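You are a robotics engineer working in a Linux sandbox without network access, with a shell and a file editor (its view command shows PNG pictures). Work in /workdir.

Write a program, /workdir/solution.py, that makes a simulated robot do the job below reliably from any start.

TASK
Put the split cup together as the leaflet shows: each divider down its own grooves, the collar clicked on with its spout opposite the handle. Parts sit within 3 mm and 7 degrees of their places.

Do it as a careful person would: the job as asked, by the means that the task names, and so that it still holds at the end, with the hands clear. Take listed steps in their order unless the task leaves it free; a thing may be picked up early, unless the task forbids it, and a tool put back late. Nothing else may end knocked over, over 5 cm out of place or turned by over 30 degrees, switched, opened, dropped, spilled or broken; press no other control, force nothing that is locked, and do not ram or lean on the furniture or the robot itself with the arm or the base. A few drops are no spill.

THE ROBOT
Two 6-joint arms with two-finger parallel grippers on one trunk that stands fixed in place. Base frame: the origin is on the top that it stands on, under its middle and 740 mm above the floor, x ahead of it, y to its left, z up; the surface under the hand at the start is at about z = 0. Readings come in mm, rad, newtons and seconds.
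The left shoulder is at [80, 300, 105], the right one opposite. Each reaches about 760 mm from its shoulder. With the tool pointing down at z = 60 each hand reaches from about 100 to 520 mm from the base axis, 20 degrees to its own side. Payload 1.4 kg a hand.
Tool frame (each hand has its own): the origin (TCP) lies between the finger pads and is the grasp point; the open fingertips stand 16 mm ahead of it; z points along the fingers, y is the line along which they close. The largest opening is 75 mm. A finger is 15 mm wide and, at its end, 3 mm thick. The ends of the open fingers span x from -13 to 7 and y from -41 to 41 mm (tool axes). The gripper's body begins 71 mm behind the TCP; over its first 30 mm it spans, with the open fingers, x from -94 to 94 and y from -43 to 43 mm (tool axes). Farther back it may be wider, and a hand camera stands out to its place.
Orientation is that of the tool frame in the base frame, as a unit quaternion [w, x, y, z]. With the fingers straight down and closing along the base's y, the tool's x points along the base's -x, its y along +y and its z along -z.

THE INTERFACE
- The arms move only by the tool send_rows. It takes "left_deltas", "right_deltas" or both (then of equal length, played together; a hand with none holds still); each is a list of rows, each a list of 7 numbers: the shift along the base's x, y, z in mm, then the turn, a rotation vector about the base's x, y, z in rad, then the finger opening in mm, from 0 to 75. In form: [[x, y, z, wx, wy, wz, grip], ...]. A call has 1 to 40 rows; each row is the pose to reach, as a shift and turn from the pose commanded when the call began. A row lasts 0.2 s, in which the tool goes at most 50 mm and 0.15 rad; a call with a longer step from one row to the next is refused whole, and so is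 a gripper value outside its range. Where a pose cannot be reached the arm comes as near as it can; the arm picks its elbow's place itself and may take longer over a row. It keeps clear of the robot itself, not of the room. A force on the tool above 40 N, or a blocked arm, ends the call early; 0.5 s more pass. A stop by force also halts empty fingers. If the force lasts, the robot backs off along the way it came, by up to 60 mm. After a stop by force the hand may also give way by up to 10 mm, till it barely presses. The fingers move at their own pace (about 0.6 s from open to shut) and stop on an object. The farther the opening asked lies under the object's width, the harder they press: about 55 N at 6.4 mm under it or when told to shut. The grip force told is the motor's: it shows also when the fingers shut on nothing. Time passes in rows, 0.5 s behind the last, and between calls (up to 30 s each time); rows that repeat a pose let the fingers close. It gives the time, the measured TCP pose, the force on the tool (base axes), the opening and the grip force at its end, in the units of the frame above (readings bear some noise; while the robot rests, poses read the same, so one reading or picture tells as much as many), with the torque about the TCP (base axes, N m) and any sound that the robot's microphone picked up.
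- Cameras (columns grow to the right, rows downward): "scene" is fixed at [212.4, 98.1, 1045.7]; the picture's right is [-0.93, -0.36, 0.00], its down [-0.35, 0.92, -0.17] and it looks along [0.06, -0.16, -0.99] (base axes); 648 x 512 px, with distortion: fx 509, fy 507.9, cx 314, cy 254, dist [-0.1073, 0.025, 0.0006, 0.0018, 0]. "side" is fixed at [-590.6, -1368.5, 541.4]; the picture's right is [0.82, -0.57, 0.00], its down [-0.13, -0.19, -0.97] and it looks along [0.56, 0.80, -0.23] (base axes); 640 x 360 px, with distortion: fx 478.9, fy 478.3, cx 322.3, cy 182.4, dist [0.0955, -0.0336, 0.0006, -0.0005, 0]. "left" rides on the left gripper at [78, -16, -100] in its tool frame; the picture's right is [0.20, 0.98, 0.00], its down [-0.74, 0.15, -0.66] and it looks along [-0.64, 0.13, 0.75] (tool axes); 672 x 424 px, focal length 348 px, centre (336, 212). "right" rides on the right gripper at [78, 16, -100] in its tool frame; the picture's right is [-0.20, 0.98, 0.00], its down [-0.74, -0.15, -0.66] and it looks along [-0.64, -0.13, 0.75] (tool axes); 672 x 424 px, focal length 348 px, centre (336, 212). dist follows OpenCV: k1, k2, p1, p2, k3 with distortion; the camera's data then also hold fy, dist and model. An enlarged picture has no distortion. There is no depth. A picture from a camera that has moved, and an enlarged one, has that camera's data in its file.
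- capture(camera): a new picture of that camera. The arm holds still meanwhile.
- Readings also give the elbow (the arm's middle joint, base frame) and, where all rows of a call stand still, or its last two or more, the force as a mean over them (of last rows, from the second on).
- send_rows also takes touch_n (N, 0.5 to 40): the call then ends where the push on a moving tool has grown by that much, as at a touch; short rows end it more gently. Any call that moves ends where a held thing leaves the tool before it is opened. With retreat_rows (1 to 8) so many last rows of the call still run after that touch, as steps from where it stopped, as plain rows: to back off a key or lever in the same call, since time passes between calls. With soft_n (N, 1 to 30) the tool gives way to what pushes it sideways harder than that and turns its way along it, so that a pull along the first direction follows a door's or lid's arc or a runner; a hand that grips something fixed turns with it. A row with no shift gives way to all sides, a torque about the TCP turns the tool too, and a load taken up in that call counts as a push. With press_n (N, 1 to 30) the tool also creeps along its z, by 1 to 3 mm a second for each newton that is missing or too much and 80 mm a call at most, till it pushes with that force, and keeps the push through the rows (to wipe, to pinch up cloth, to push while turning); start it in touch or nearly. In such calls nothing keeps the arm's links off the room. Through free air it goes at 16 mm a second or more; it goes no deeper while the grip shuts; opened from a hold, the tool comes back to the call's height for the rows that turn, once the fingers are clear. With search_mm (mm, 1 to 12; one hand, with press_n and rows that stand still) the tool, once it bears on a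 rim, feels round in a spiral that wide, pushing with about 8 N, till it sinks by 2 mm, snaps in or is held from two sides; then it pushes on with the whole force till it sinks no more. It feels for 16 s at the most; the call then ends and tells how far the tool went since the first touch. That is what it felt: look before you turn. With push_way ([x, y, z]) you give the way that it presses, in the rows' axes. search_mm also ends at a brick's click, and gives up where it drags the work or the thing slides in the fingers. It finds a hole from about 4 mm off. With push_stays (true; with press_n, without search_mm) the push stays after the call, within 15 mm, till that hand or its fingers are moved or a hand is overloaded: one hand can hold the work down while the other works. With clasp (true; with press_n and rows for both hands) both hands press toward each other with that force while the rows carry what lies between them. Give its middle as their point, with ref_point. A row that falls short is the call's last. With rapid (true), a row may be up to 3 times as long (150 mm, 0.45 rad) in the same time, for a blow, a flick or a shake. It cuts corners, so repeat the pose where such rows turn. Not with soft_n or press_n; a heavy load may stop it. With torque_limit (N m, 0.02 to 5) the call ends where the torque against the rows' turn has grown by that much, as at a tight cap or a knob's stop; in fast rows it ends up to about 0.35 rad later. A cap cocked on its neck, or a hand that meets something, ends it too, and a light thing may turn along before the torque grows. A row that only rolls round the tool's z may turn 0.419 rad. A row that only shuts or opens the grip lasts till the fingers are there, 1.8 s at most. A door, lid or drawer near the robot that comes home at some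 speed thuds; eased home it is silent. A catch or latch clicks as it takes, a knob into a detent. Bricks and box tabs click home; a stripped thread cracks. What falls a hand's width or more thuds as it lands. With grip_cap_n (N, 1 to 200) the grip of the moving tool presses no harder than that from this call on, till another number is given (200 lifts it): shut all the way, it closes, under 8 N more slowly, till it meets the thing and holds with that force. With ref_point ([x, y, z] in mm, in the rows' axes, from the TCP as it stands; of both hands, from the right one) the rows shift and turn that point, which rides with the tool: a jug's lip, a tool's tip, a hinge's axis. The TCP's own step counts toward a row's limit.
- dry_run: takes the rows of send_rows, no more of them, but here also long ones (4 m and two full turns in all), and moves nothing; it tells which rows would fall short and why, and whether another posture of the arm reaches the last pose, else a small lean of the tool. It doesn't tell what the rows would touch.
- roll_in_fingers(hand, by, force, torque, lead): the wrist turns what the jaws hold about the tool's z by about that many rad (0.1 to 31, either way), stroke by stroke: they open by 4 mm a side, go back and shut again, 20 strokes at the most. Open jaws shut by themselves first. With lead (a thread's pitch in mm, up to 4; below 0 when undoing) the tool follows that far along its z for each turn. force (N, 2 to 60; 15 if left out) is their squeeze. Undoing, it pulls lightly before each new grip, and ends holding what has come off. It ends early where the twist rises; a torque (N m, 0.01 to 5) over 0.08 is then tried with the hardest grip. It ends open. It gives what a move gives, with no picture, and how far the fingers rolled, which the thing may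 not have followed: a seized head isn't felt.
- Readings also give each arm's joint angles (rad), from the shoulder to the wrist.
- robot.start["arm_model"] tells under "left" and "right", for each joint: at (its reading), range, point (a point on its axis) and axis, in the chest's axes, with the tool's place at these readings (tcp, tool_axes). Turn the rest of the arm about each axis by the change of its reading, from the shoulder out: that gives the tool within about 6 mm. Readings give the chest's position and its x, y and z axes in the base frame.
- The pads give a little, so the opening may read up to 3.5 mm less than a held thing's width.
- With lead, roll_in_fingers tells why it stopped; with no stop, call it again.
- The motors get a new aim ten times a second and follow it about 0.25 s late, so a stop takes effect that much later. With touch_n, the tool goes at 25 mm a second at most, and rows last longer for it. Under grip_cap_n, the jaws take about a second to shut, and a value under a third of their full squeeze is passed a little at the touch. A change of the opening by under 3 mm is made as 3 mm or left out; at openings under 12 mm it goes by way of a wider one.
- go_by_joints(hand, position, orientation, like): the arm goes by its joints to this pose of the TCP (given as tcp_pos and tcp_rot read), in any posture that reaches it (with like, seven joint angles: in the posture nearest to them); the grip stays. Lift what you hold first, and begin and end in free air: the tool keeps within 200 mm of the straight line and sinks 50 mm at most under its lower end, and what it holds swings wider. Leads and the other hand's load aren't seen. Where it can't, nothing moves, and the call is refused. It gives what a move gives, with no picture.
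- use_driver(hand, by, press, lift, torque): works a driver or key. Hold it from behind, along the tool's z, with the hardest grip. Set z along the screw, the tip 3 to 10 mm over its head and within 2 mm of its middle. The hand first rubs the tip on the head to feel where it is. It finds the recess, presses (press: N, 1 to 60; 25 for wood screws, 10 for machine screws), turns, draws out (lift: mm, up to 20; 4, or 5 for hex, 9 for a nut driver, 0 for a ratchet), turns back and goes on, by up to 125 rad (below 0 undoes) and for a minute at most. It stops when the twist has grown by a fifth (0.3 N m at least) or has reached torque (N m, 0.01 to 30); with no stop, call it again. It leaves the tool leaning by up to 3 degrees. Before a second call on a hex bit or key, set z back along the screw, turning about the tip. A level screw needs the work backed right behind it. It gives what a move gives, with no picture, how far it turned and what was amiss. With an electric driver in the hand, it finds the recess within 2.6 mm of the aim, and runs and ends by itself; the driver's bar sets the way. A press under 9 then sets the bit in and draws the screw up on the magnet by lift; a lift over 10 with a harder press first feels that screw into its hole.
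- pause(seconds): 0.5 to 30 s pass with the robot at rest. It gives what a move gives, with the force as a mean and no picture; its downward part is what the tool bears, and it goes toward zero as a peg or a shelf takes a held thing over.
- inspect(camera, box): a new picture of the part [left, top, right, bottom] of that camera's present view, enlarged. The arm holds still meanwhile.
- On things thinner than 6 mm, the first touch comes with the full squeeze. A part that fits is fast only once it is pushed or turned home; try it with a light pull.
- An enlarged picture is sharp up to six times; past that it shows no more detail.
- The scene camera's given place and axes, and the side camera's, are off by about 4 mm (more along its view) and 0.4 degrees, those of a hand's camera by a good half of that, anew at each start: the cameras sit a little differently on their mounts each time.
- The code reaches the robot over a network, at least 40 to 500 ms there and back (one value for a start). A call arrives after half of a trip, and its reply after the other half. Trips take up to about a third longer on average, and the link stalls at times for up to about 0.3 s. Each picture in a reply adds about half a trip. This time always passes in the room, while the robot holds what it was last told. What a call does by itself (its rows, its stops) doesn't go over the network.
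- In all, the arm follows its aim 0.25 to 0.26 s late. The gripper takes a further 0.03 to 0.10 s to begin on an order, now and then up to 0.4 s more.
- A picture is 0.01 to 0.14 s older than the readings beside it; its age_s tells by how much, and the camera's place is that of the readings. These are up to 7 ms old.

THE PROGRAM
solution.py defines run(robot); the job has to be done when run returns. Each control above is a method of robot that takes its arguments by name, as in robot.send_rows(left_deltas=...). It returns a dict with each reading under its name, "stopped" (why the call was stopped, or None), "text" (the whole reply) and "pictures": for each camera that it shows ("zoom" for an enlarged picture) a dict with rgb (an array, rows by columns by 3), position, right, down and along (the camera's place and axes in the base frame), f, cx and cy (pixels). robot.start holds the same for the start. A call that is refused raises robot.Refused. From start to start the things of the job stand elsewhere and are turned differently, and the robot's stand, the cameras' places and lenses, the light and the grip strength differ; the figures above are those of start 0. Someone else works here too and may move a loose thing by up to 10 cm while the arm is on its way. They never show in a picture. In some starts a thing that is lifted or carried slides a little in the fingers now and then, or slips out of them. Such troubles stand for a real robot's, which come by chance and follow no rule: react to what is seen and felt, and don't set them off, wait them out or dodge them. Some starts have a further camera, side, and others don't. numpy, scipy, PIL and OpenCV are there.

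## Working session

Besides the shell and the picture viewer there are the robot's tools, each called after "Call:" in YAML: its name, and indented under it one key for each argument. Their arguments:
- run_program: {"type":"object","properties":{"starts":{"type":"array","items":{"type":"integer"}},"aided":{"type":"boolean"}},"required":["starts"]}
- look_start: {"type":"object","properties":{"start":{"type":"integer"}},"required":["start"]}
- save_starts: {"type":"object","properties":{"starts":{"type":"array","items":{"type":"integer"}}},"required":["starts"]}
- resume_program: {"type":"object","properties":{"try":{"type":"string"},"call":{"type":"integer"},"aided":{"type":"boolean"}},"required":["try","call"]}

Start 0 reads:
clock: 0.0
left_tcp_pos: [397.3, 295.1, 117.5]
left_tcp_rot: [-0.003, 0.0, 1.0, -0.004]
left_force: [-0.4, -1.5, -0.6]
left_wrist_torque: [0.0, -0.01, -0.03]
left_width: 75.0
left_grasp_force: 0.0
left_joint angles: [0.009, 0.431, 0.0, 1.328, 1.386, 1.564, 0.009]
left_elbow: [190.1, 299.0, 344.9]
right_tcp_pos: [398.3, -295.1, 123.3]
right_tcp_rot: [-0.006, 0.001, 1.0, 0.003]
right_force: [-0.4, 0.0, 0.3]
right_wrist_torque: [0.0, -0.01, -0.01]
right_width: 75.0
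right_grasp_force: 0.1
right_joint angles: [0.009, 0.445, 0.0, 1.288, 1.421, 1.564, 0.01]
right_elbow: [193.8, -298.9, 342.7]
chest position: [0.0, -0.0, 105.1]
chest axes: [[1.0, 0.0, 0.0], [0.0, 1.0, 0.0], [0.0, 0.0, 1.0]]
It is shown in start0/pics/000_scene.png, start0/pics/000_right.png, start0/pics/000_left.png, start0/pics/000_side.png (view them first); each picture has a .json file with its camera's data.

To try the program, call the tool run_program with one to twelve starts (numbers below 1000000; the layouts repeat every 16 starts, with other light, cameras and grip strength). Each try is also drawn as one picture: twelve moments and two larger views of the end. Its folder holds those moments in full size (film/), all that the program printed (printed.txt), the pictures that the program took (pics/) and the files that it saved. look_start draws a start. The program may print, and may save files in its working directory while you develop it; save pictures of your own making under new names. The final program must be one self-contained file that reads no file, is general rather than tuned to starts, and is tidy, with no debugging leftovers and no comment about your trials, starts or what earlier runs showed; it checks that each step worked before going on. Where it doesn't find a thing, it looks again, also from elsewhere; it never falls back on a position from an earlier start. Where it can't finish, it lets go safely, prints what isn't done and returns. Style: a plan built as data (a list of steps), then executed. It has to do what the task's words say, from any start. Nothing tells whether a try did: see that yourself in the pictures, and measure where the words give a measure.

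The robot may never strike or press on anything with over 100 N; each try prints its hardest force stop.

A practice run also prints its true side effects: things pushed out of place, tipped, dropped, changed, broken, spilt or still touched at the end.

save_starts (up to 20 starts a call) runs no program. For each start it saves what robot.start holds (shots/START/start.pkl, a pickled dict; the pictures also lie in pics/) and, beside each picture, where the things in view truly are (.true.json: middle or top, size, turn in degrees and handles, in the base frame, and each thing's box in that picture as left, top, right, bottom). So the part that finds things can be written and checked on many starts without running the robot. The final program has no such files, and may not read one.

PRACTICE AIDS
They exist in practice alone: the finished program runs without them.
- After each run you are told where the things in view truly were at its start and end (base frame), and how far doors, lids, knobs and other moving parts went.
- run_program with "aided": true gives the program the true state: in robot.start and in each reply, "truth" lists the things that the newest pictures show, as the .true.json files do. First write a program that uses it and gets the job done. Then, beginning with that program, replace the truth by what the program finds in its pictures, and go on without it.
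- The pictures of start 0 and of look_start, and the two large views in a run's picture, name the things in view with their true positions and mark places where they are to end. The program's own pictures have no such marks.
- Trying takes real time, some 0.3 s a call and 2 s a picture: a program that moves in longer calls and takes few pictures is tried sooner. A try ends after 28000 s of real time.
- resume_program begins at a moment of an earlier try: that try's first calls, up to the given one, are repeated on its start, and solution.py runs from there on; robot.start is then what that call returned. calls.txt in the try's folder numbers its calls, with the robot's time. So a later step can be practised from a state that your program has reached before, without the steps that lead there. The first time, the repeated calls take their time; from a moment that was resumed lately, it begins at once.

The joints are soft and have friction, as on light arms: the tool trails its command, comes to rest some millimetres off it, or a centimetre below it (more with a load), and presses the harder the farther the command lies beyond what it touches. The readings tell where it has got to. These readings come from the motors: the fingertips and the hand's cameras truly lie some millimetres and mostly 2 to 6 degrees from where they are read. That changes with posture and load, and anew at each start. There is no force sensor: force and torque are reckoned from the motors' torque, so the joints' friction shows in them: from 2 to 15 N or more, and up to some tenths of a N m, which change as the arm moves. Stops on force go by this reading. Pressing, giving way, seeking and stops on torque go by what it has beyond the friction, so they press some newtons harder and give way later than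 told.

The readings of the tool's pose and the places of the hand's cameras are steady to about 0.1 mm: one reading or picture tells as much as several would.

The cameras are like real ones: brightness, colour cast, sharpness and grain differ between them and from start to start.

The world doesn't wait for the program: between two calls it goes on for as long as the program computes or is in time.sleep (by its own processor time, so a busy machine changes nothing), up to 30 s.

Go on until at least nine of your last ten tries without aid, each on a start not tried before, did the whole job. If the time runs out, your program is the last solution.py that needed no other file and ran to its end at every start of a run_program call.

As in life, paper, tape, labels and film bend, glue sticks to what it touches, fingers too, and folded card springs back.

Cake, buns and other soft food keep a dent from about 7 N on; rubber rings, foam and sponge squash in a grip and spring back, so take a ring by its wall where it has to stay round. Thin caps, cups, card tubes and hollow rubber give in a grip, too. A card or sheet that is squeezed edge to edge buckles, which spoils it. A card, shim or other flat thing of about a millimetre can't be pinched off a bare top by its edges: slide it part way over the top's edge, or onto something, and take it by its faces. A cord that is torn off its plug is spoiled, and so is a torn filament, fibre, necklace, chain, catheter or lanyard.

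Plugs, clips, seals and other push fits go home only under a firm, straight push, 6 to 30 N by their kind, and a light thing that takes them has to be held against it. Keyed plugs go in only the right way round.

```bash
cd /workdir; ls -laR . | head -50; for f in start0/pics/*.json; do echo $f; cat $f; echo; done; nproc; free -g; python3 -V
```

```text
.:
total 16
drwxr-xr-x  4 agent agent 4096 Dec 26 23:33 .
drwxr-xr-x 22 root  root  4096 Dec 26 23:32 ..
drwxr-xr-x  2 agent agent 4096 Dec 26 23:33 pics
drwxr-xr-x  3 agent agent 4096 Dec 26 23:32 start0

./pics:
total 8
drwxr-xr-x 2 agent agent 4096 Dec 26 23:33 .
drwxr-xr-x 4 agent agent 4096 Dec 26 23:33 ..

./start0:
total 12
drwxr-xr-x 3 agent agent 4096 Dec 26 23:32 .
drwxr-xr-x 4 agent agent 4096 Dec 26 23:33 ..
drwxr-xr-x 2 agent agent 4096 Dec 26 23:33 pics

./start0/pics:
total 1552
drwxr-xr-x 2 agent agent   4096 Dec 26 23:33 .
drwxr-xr-x 3 agent agent   4096 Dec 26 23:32 ..
-rw-r--r-- 1 agent agent    195 Jan  1  1970 000_left.json
-rw-r--r-- 1 agent agent 331822 Jan  1  1970 000_left.png
-rw-r--r-- 1 agent agent    192 Jan  1  1970 000_right.json
-rw-r--r-- 1 agent agent 369573 Jan  1  1970 000_right.png
-rw-r--r-- 1 agent agent    270 Jan  1  1970 000_scene.json
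-rw-r--r-- 1 agent agent 511025 Jan  1  1970 000_scene.png
-rw-r--r-- 1 agent agent    277 Jan  1  1970 000_side.json
-rw-r--r-- 1 agent agent 340787 Jan  1  1970 000_side.png
start0/pics/000_left.json
{"position": [319.5, 279.9, 218.6], "right": [-0.2035, 0.979, -0.0062], "down": [0.7419, 0.1584, 0.6515], "along": [0.6389, 0.1279, -0.7585], "f": 347.7, "cx": 336.0, "cy": 212.0, "age_s": 0.041}
start0/pics/000_right.json
{"position": [320.9, -280.0, 224.9], "right": [0.204, 0.979, 0.0042], "down": [0.746, -0.1582, 0.647], "along": [0.634, -0.1288, -0.7625], "f": 347.7, "cx": 336.0, "cy": 212.0, "age_s": 0.031}
start0/pics/000_scene.json
{"position": [212.4, 98.1, 1045.7], "right": [-0.933, -0.3598, 0.0], "down": [-0.3547, 0.9199, -0.167], "along": [0.0601, -0.1558, -0.986], "f": 509.0, "cx": 314.0, "cy": 254.0, "fy": 507.9, "dist": [-0.1073, 0.025, 0.0006, 0.0018, 0], "model": "radial", "age_s": 0.076}
start0/pics/000_side.json
{"position": [-590.6, -1368.5, 541.4], "right": [0.8185, -0.5745, 0.0], "down": [-0.1331, -0.1896, -0.9728], "along": [0.5589, 0.7962, -0.2316], "f": 478.9, "cx": 322.3, "cy": 182.4, "fy": 478.3, "dist": [0.0955, -0.0336, 0.0006, -0.0005, 0], "model": "radial", "age_s": 0.083}
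2
               total        used        free      shared  buff/cache   available
Mem:               3           0           3           0           0           3
Swap:              0           0           0
Python 3.13.15
```

View /workdir/start0/pics/000_scene.png

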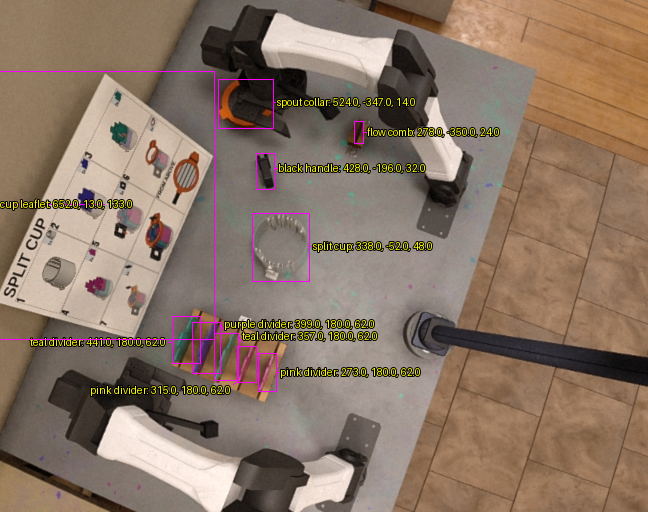

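View /workdir/start0/pics/000_right.png

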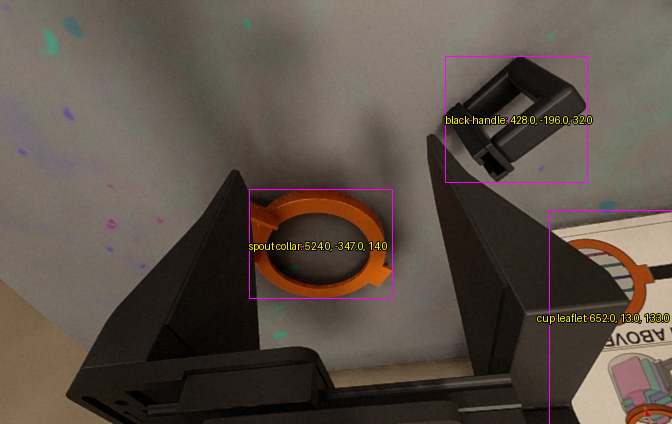

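View /workdir/start0/pics/000_left.png

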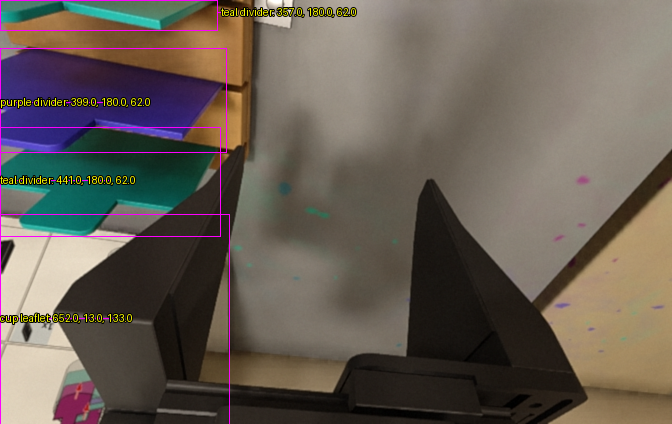

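View /workdir/start0/pics/000_side.png

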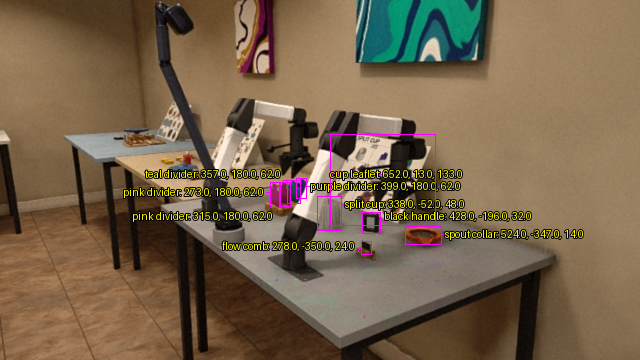

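```bash
cd /workdir; cat > solution.py <<'E'
import numpy as np, pickle
from PIL import Image
def run(robot):
    s=robot.start
    print({k:(v if k not in('pictures',) else list(v)) for k,v in s.items()})
    for i,b in enumerate([[0,60,230,350],[0,190,130,320],[50,70,170,200],[110,100,220,210],[80,180,190,290],[50,240,160,350],[235,200,325,290],[160,295,300,415],[205,60,305,200],[320,100,390,170]]):
        r=robot.inspect(camera='scene',box=b)
        z=r['pictures']['zoom']
        print({k:(v if k!='rgb' else v.shape) for k,v in z.items()})
    for b in [[325,125,445,200],[255,165,365,240],[345,195,455,265]]:
        r=robot.inspect(camera='side',box=b)
E
```

```text
(no output)
```

Call:
run_program:
  starts: [0]
  aided: true

```text
start 0: the program ran to its end; ended at 3 s after 13 calls; force stops 0; side effects: none; picture: runs/001_start0/film.png
truly, at the start (base frame, mm): purple divider middle [399.0, 180.0, 62.0], turned -90.0 degrees; teal divider middle [357.0, 180.0, 62.0], turned -90.0 degrees; teal divider middle [441.0, 180.0, 62.0], turned -90.0 degrees; pink divider middle [273.0, 180.0, 62.0], turned -90.0 degrees; pink divider middle [315.0, 180.0, 62.0], turned -90.0 degrees; black handle middle [428.0, -196.0, 32.0], turned -55.0 degrees; flow comb middle [278.0, -350.0, 24.0], turned 0.0 degrees; spout collar middle [524.0, -347.0, 14.0], turned -130.0 degrees; split cup middle [338.0, -52.0, 48.0], turned -90.0 degrees; cup leaflet middle [652.0, 13.0, 133.0], turned -90.0 degrees
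truly, at the end (base frame, mm): purple divider middle [399.0, 180.0, 62.0], turned -90.0 degrees; teal divider middle [357.0, 180.0, 62.0], turned -90.0 degrees; teal divider middle [441.0, 180.0, 62.0], turned -90.0 degrees; pink divider middle [273.0, 180.0, 62.0], turned -90.0 degrees; pink divider middle [315.0, 180.0, 62.0], turned -90.0 degrees; black handle middle [428.0, -196.0, 32.0], turned -55.0 degrees; flow comb middle [278.0, -350.0, 24.0], turned 0.0 degrees; spout collar middle [524.0, -347.0, 14.0], turned -130.0 degrees; split cup middle [338.0, -52.0, 48.0], turned -90.0 degrees; cup leaflet middle [652.0, 13.0, 133.0], turned -90.0 degrees
0.3598,  0.    ]), 'down': array([-0.3547,  0.9199, -0.167 ]), 'along': array([ 0.0601, -0.1558, -0.986 ]), 'f': 850.3, 'cx': 598.7, 'cy': 344.9, 'age_s': 0.063, 'rgb': (513, 648, 3)}
{'position': array([ 212.4,   98.1, 1045.7]), 'right': array([-0.933 , -0.3598,  0.    ]), 'down': array([-0.3547,  0.9199, -0.167 ]), 'along': array([ 0.0601, -0.1558, -0.986 ]), 'f': 1916.9, 'cx': 1295.7, 'cy': 253.2, 'age_s': 0.072, 'rgb': (513, 648, 3)}
{'position': array([ 212.4,   98.1, 1045.7]), 'right': array([-0.933 , -0.3598,  0.    ]), 'down': array([-0.3547,  0.9199, -0.167 ]), 'along': array([ 0.0601, -0.1558, -0.986 ]), 'f': 1887.5, 'cx': 1107.3, 'cy': 716.1, 'age_s': 0.072, 'rgb': (513, 648, 3)}
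{'position': array([ 212.4,   98.1, 1045.7]), 'right': array([-0.933 , -0.3598,  0.    ]), 'down': array([-0.3547,  0.9199, -0.167 ]), 'along': array([ 0.0601, -0.1558, -0.986 ]), 'f': 2278.9, 'cx': 1006.4, 'cy': 711.8, 'age_s': 0.081, 'rgb': (513, 648, 3)}
{'position': array([ 212.4,   98.1, 1045.7]), 'right': array([-0.933 , -0.3598,  0.    ]), 'down': array([-0.3547,  0.9199, -0.167 ]), 'along': array([ 0.0601, -0.1558, -0.986 ]), 'f': 2307.5, 'cx': 1152.9, 'cy': 345.8, 'age_s': 0.071, 'rgb': (513, 648, 3)}
{'position': array([ 212.4,   98.1, 1045.7]), 'right': array([-0.933 , -0.3598,  0.    ]), 'down': array([-0.3547,  0.9199, -0.167 ]), 'along': array([ 0.0601, -0.1558, -0.986 ]), 'f': 2289.6, 'cx': 1289.8, 'cy': 65.3, 'age_s': 0.071, 'rgb': (513, 648, 3)}
{'position': array([ 212.4,   98.1, 1045.7]), 'right': array([-0.933 , -0.3598,  0.    ]), 'down': array([-0.3547,  0.9199, -0.167 ]), 'along': array([ 0.0601, -0.1558, -0.986 ]), 'f': 2883.8, 'cx': 517.7, 'cy': 308.1, 'age_s': 0.07, 'rgb': (513, 648, 3)}
{'position': array([ 212.4,   98.1, 1045.7]), 'right': array([-0.933 , -0.3598,  0.    ]), 'down': array([-0.3547,  0.9199, -0.167 ]), 'along': array([ 0.0601, -0.1558, -0.986 ]), 'f': 2112.2, 'cx': 680.0, 'cy': -170.6, 'age_s': 0.06, 'rgb': (513, 648, 3)}
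{'position': array([ 212.4,   98.1, 1045.7]), 'right': array([-0.933 , -0.3598,  0.    ]), 'down': array([-0.3547,  0.9199, -0.167 ]), 'along': array([ 0.0601, -0.1558, -0.986 ]), 'f': 1806.4, 'cx': 538.0, 'cy': 705.6, 'age_s': 0.059, 'rgb': (513, 648, 3)}
{'position': array([ 212.4,   98.1, 1045.7]), 'right': array([-0.933 , -0.3598,  0.    ]), 'down': array([-0.3547,  0.9199, -0.167 ]), 'along': array([ 0.0601, -0.1558, -0.986 ]), 'f': 3639.5, 'cx': 28.0, 'cy': 1117.1, 'age_s': 0.069, 'rgb': (513, 648, 3)}
```

Call:
save_starts:
  starts: [0,1,2,3,4,5,6,7,8,9,10,11,12,13,14,15]

```text
shots/0: start.pkl, pics/000_scene.true.json, pics/000_right.true.json, pics/000_left.true.json, pics/000_side.true.json
shots/1: start.pkl, pics/000_scene.true.json, pics/000_right.true.json, pics/000_left.true.json, pics/000_side.true.json
shots/2: start.pkl, pics/000_scene.true.json, pics/000_right.true.json, pics/000_left.true.json, pics/000_side.true.json
shots/3: start.pkl, pics/000_scene.true.json, pics/000_right.true.json, pics/000_left.true.json, pics/000_side.true.json
shots/4: start.pkl, pics/000_scene.true.json, pics/000_right.true.json, pics/000_left.true.json, pics/000_side.true.json
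shots/5: start.pkl, pics/000_scene.true.json, pics/000_right.true.json, pics/000_left.true.json, pics/000_side.true.json
shots/6: start.pkl, pics/000_scene.true.json, pics/000_right.true.json, pics/000_left.true.json, pics/000_side.true.json
shots/7: start.pkl, pics/000_scene.true.json, pics/000_right.true.json, pics/000_left.true.json, pics/000_side.true.json
shots/8: start.pkl, pics/000_scene.true.json, pics/000_right.true.json, pics/000_left.true.json, pics/000_side.true.json
shots/9: start.pkl, pics/000_scene.true.json, pics/000_right.true.json, pics/000_left.true.json, pics/000_side.true.json
shots/10: start.pkl, pics/000_scene.true.json, pics/000_right.true.json, pics/000_left.true.json, pics/000_side.true.json
shots/11: start.pkl, pics/000_scene.true.json, pics/000_right.true.json, pics/000_left.true.json, pics/000_side.true.json
shots/12: start.pkl, pics/000_scene.true.json, pics/000_right.true.json, pics/000_left.true.json, pics/000_side.true.json
shots/13: start.pkl, pics/000_scene.true.json, pics/000_right.true.json, pics/000_left.true.json, pics/000_side.true.json
shots/14: start.pkl, pics/000_scene.true.json, pics/000_right.true.json, pics/000_left.true.json, pics/000_side.true.json
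shots/15: start.pkl, pics/000_scene.true.json, pics/000_right.true.json, pics/000_left.true.json, pics/000_side.true.json
```

```bash
cd /workdir; ls -R runs/001_start0 shots/1; head -c 5000 runs/001_start0/printed.txt; echo; cat shots/0/pics/000_scene.true.json
```

```text
runs/001_start0:
calls.txt
film
film.png
pics
printed.txt
solution.py

runs/001_start0/film:
00_0s.png
01_0s.png
02_0s.png
03_0s.png
04_0s.png
05_0s.png
06_3s.png
07_3s.png
08_3s.png
09_3s.png
10_3s.png
11_3s.png

runs/001_start0/pics:
000_left.json
000_left.png
000_right.json
000_right.png
000_scene.json
000_scene.png
000_side.json
000_side.png
001_zoom.json
001_zoom.png
002_zoom.json
002_zoom.png
003_zoom.json
003_zoom.png
004_zoom.json
004_zoom.png
005_zoom.json
005_zoom.png
006_zoom.json
006_zoom.png
007_zoom.json
007_zoom.png
008_zoom.json
008_zoom.png
009_zoom.json
009_zoom.png
010_zoom.json
010_zoom.png
011_zoom.json
011_zoom.png
012_zoom.json
012_zoom.png
013_zoom.json
013_zoom.png

shots/1:
pics
start.pkl

shots/1/pics:
000_left.json
000_left.png
000_left.true.json
000_right.json
000_right.png
000_right.true.json
000_scene.json
000_scene.png
000_scene.true.json
000_side.json
000_side.png
000_side.true.json
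{'stopped': None, 'text': 'clock: 0.0\nleft_tcp_pos: [397.3, 295.1, 117.5]\nleft_tcp_rot: [-0.003, 0.0, 1.0, -0.004]\nleft_force: [-0.4, -1.5, -0.6]\nleft_wrist_torque: [0.0, -0.01, -0.03]\nleft_width: 75.0\nleft_grasp_force: 0.0\nleft_joint angles: [0.009, 0.431, 0.0, 1.328, 1.386, 1.564, 0.009]\nleft_elbow: [190.1, 299.0, 344.9]\nright_tcp_pos: [398.3, -295.1, 123.3]\nright_tcp_rot: [-0.006, 0.001, 1.0, 0.003]\nright_force: [-0.4, 0.0, 0.3]\nright_wrist_torque: [0.0, -0.01, -0.01]\nright_width: 75.0\nright_grasp_force: 0.1\nright_joint angles: [0.009, 0.445, 0.0, 1.288, 1.421, 1.564, 0.01]\nright_elbow: [193.8, -298.9, 342.7]\nchest position: [0.0, -0.0, 105.1]\nchest axes: [[1.0, 0.0, 0.0], [0.0, 1.0, 0.0], [0.0, 0.0, 1.0]]', 'clock': 0.0, 'left_tcp_pos': [397.3, 295.1, 117.5], 'left_tcp_rot': [-0.003, 0.0, 1.0, -0.004], 'left_force': [-0.4, -1.5, -0.6], 'left_wrist_torque': [0.0, -0.01, -0.03], 'left_width': 75.0, 'left_grasp_force': 0.0, 'left_joint angles': [0.009, 0.431, 0.0, 1.328, 1.386, 1.564, 0.009], 'left_elbow': [190.1, 299.0, 344.9], 'right_tcp_pos': [398.3, -295.1, 123.3], 'right_tcp_rot': [-0.006, 0.001, 1.0, 0.003], 'right_force': [-0.4, 0.0, 0.3], 'right_wrist_torque': [0.0, -0.01, -0.01], 'right_width': 75.0, 'right_grasp_force': 0.1, 'right_joint angles': [0.009, 0.445, 0.0, 1.288, 1.421, 1.564, 0.01], 'right_elbow': [193.8, -298.9, 342.7], 'chest position': [0.0, -0.0, 105.1], 'chest axes': [[1.0, 0.0, 0.0], [0.0, 1.0, 0.0], [0.0, 0.0, 1.0]], 'truth': [{'name': 'purple divider', 'centre': [399.0, 180.0, 62.0], 'size': [98.0, 3.0, 108.0], 'yaw': -90.0, 'tilt': 2, 'foot_top_z': [8.0, 116.0]}, {'name': 'teal divider', 'centre': [357.0, 180.0, 62.0], 'size': [91.0, 3.0, 108.0], 'yaw': -90.0, 'tilt': 2, 'foot_top_z': [8.0, 116.0]}, {'name': 'teal divider',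 'centre': [441.0, 180.0, 62.0], 'size': [91.0, 3.0, 108.0], 'yaw': -90.0, 'tilt': 2, 'foot_top_z': [8.0, 116.0]}, {'name': 'pink divider', 'centre': [273.0, 180.0, 62.0], 'size': [69.0, 3.0, 108.0], 'yaw': -90.0, 'tilt': 2, 'foot_top_z': [8.0, 116.0]}, {'name': 'pink divider', 'centre': [315.0, 180.0, 62.0], 'size': [69.0, 3.0, 108.0], 'yaw': -90.0, 'tilt': 2, 'foot_top_z': [8.0, 116.0]}, {'name': 'black handle', 'centre': [428.0, -196.0, 32.0], 'size': [56.0, 24.0, 63.0], 'yaw': -55.0, 'tilt': 0, 'foot_top_z': [0.0, 63.0]}, {'name': 'flow comb', 'centre': [278.0, -350.0, 24.0], 'size': [5.0, 39.0, 32.0], 'yaw': 0.0, 'tilt': 0, 'foot_top_z': [8.0, 40.0]}, {'name': 'spout collar', 'centre': [524.0, -347.0, 14.0], 'size': [158.0, 116.0, 28.0], 'yaw': -130.0, 'tilt': 0, 'foot_top_z': [0.0, 28.0]}, {'name': 'split cup', 'centre': [338.0, -52.0, 48.0], 'size': [121.0, 106.0, 95.0], 'yaw': -90.0, 'tilt': 0, 'foot_top_z': [0.0, 95.0]}, {'name': 'cup leaflet', 'centre': [652.0, 13.0, 133.0], 'size': [420.0, 193.0, 265.0], 'yaw': -90.0, 'tilt': 0, 'foot_top_z': [0.0, 265.0]}], 'pictures': ['scene', 'right', 'left', 'side'], 'arm_model': {'left': {'at': [0.00942, 0.43162, 0.0, 1.32854, 1.38666, 1.56416, 0.00925], 'range': [[-2.58309, 3.01942], [-1.53589, 2.05949], [0.0, 0.0], [0.03491, 3.05433], [-1.53589, 1.53589], [0.03491, 3.10669], [-2.05949, 2.05949]], 'point': [[60.0, 300.0, -40.9], [80.0, 299.8, 0.0], [80.0, 299.8, 0.0], [190.5, 298.8, 239.8], [442.4, 296.4, 252.6], [481.5, 296.1, 178.4], [441.8, 296.2, 143.3]], 'axis': [[0.0, 0.0, -1.0], [0.0094, 1.0, 0.0], [0.0, 0.0, 0.0], [0.0094, 1.0, 0.0], [0.0094, 1.0, 0.0], [0.9999, -0.0094, -0.0052], [0.0052, 0.0066, 1.0]], 'slides': [False, False, False, False, False, False, False], 'tcp': [397.1, 295.3, 12.6], 'tool_axes': [[-1.0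, 0.0002, 0.0052], [0.0001, 1.0, -0.0066], [-0.0052, -0.0066, -1.0]]}, 'right': {'at': [0.00925, 0.44471, 0.0, 1.28788, 1.4207, 1.56312, 0.01065], 'range': [[-2.58309, 3.01942], [-1.53589, 2.05949], [0.0, 0.0], [0.03491, 3.05433], [-1.53589, 1.53589], [0.03491, 3.10669], [-2.05949, 2.05949]], 'point': [[60.0, -300.0, -40.9], [80.0, -299.8, 0.0], [80.0, -299.8, 0.0], [193.6, -298.7, 238.4], [445.0, -296.4, 258.1], [483.6, -296.1, 183.6], [443.7, -296.2, 148.8]], 'axis': [[0.0, 0.0, 1.0], [-0.0092, 1.0, 0.0], [0.0, 0.0, 0.0], [-0.0092, 1.0, 0.0], [-0.0092, 1.0, 0.0], [-0.9999, -0.0092, 0.0117], [-0.0118, 0.0076, -0.9999]], 'slides': [False, False, False, False, False, False, False], 'tcp': [398.2, -295.1, 18.3], 'tool_axes': [[-0.9999, 0.0015, 0.0118], [0.0016, 1.0, 0.0076], [-0.0118, 0.0076, -0.9999]]}}}
{'position': array([ 212.4,   98.1, 1045.7]), 'right': array([-0.933 , -0.3598,  0.    ]), 'down': array([-0.3547,  0.9199, -0.167 ]), 'along': array([ 0.0601, -0.1558, -0.986 ]), 'f': 850.3, 'cx': 598.7, 'cy': 344.9, 'age_s': 0.063, 'rgb': (513, 648, 3)}
{'position': array([ 212.4,   98.1, 1045.7]), 'right': array([-0.933 , -0.3598,  0.    ]), 'down': array([-0.3547,  0.9199, -0.167 ]), 'along': array([ 0.0601, -0.1558, -0.986 ]), 'f': 1916.9, 'cx': 1295.7, 'cy': 253.2, 'age_s': 0.072, 'rgb': (513, 648, 3)}
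{'position': array([ 212.4,   98.1, 1045.7]), 'right': array([-0.933
{"time_s": 0.0, "things": [{"name": "purple divider", "centre": [399.0, 180.0, 62.0], "size": [98.0, 3.0, 108.0], "yaw": -90.0, "tilt": 2, "foot_top_z": [8.0, 116.0], "box": [192, 322, 220, 373]}, {"name": "teal divider", "centre": [357.0, 180.0, 62.0], "size": [91.0, 3.0, 108.0], "yaw": -90.0, "tilt": 2, "foot_top_z": [8.0, 116.0], "box": [214, 333, 238, 380]}, {"name": "teal divider", "centre": [441.0, 180.0, 62.0], "size": [91.0, 3.0, 108.0], "yaw": -90.0, "tilt": 2, "foot_top_z": [8.0, 116.0], "box": [172, 316, 200, 363]}, {"name": "pink divider", "centre": [273.0, 180.0, 62.0], "size": [69.0, 3.0, 108.0], "yaw": -90.0, "tilt": 2, "foot_top_z": [8.0, 116.0], "box": [258, 353, 276, 391]}, {"name": "pink divider", "centre": [315.0, 180.0, 62.0], "size": [69.0, 3.0, 108.0], "yaw": -90.0, "tilt": 2, "foot_top_z": [8.0, 116.0], "box": [237, 346, 256, 382]}, {"name": "black handle", "centre": [428.0, -196.0, 32.0], "size": [56.0, 24.0, 63.0], "yaw": -55.0, "tilt": 0, "foot_top_z": [0.0, 63.0], "box": [256, 153, 274, 189]}, {"name": "flow comb", "centre": [278.0, -350.0, 24.0], "size": [5.0, 39.0, 32.0], "yaw": 0.0, "tilt": 0, "foot_top_z": [8.0, 40.0], "box": [354, 121, 363, 143]}, {"name": "spout collar", "centre": [524.0, -347.0, 14.0], "size": [158.0, 116.0, 28.0], "yaw": -130.0, "tilt": 0, "foot_top_z": [0.0, 28.0], "box": [218, 79, 273, 128]}, {"name": "split cup", "centre": [338.0, -52.0, 48.0], "size": [121.0, 106.0, 95.0], "yaw": -90.0, "tilt": 0, "foot_top_z": [0.0, 95.0], "box": [252, 213, 309, 281]}, {"name": "cup leaflet", "centre": [652.0, 13.0, 133.0], "size": [420.0, 193.0, 265.0], "yaw": -90.0, "tilt": 0, "foot_top_z": [0.0, 265.0], "box": [-5, 71, 214, 339]}]}
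```

View /workdir/runs/001_start0/film.png

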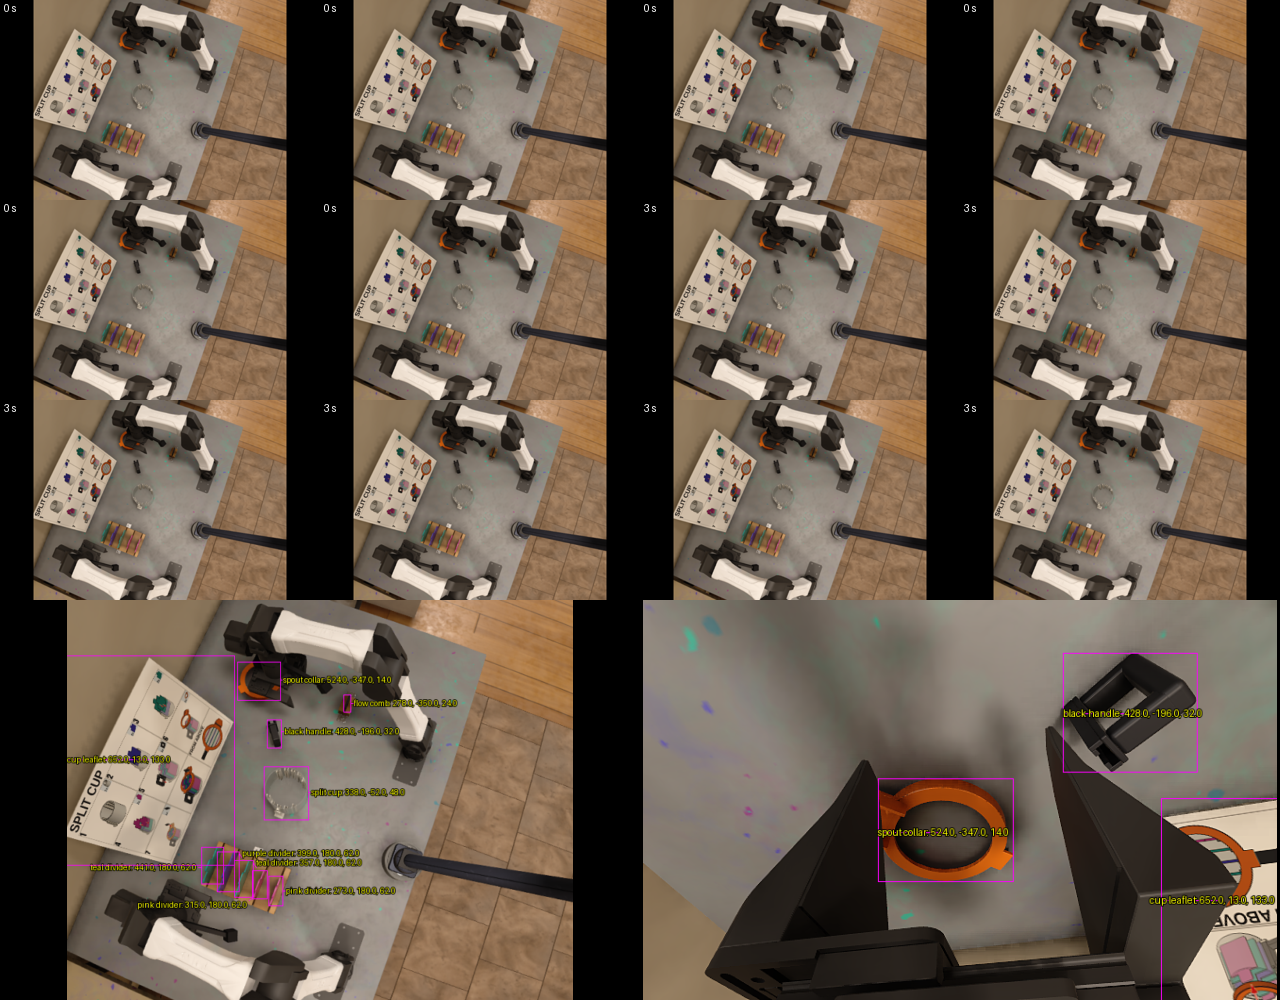

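```bash
cd /workdir; mkdir -p tools v; cat > tools/mont.py <<'E'
import sys
from PIL import Image, ImageDraw
def mont(files,out,cols=2,scale=1.0,rot=0,labels=True):
    ims=[Image.open(f).convert('RGB') for f in files]
    if rot: ims=[i.rotate(rot,expand=True,resample=Image.BICUBIC) for i in ims]
    if scale!=1: ims=[i.resize((int(i.width*scale),int(i.height*scale)),Image.LANCZOS) for i in ims]
    w=max(i.width for i in ims);h=max(i.height for i in ims)
    rows=(len(ims)+cols-1)//cols
    M=Image.new('RGB',(w*cols,h*rows))
    for k,i in enumerate(ims):
        if labels: ImageDraw.Draw(i).text((3,3),'/'.join(files[k].split('/')[-3::2]),fill=(255,255,0))
        M.paste(i,((k%cols)*w,(k//cols)*h))
    M.save(out)
if __name__=='__main__':
    out=sys.argv[1];cols=int(sys.argv[2]);scale=float(sys.argv[3])
    mont(sys.argv[4:],out,cols,scale)
E
python3 - <<'E'
import cv2,json,numpy as np
# rectify leaflet from the zoom pictures
im=cv2.imread('runs/001_start0/pics/001_zoom.png')
cv2.imwrite('v/a.png',cv2.resize(im,None,fx=2,fy=2,interpolation=cv2.INTER_CUBIC))
E
P=runs/001_start0/pics; python3 tools/mont.py v/b.png 2 1 $P/007_zoom.png $P/008_zoom.png $P/009_zoom.png $P/010_zoom.png;  python3 tools/mont.py v/c.png 2 1 $P/011_zoom.png $P/012_zoom.png $P/013_zoom.png
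```

```text
(no output)
```

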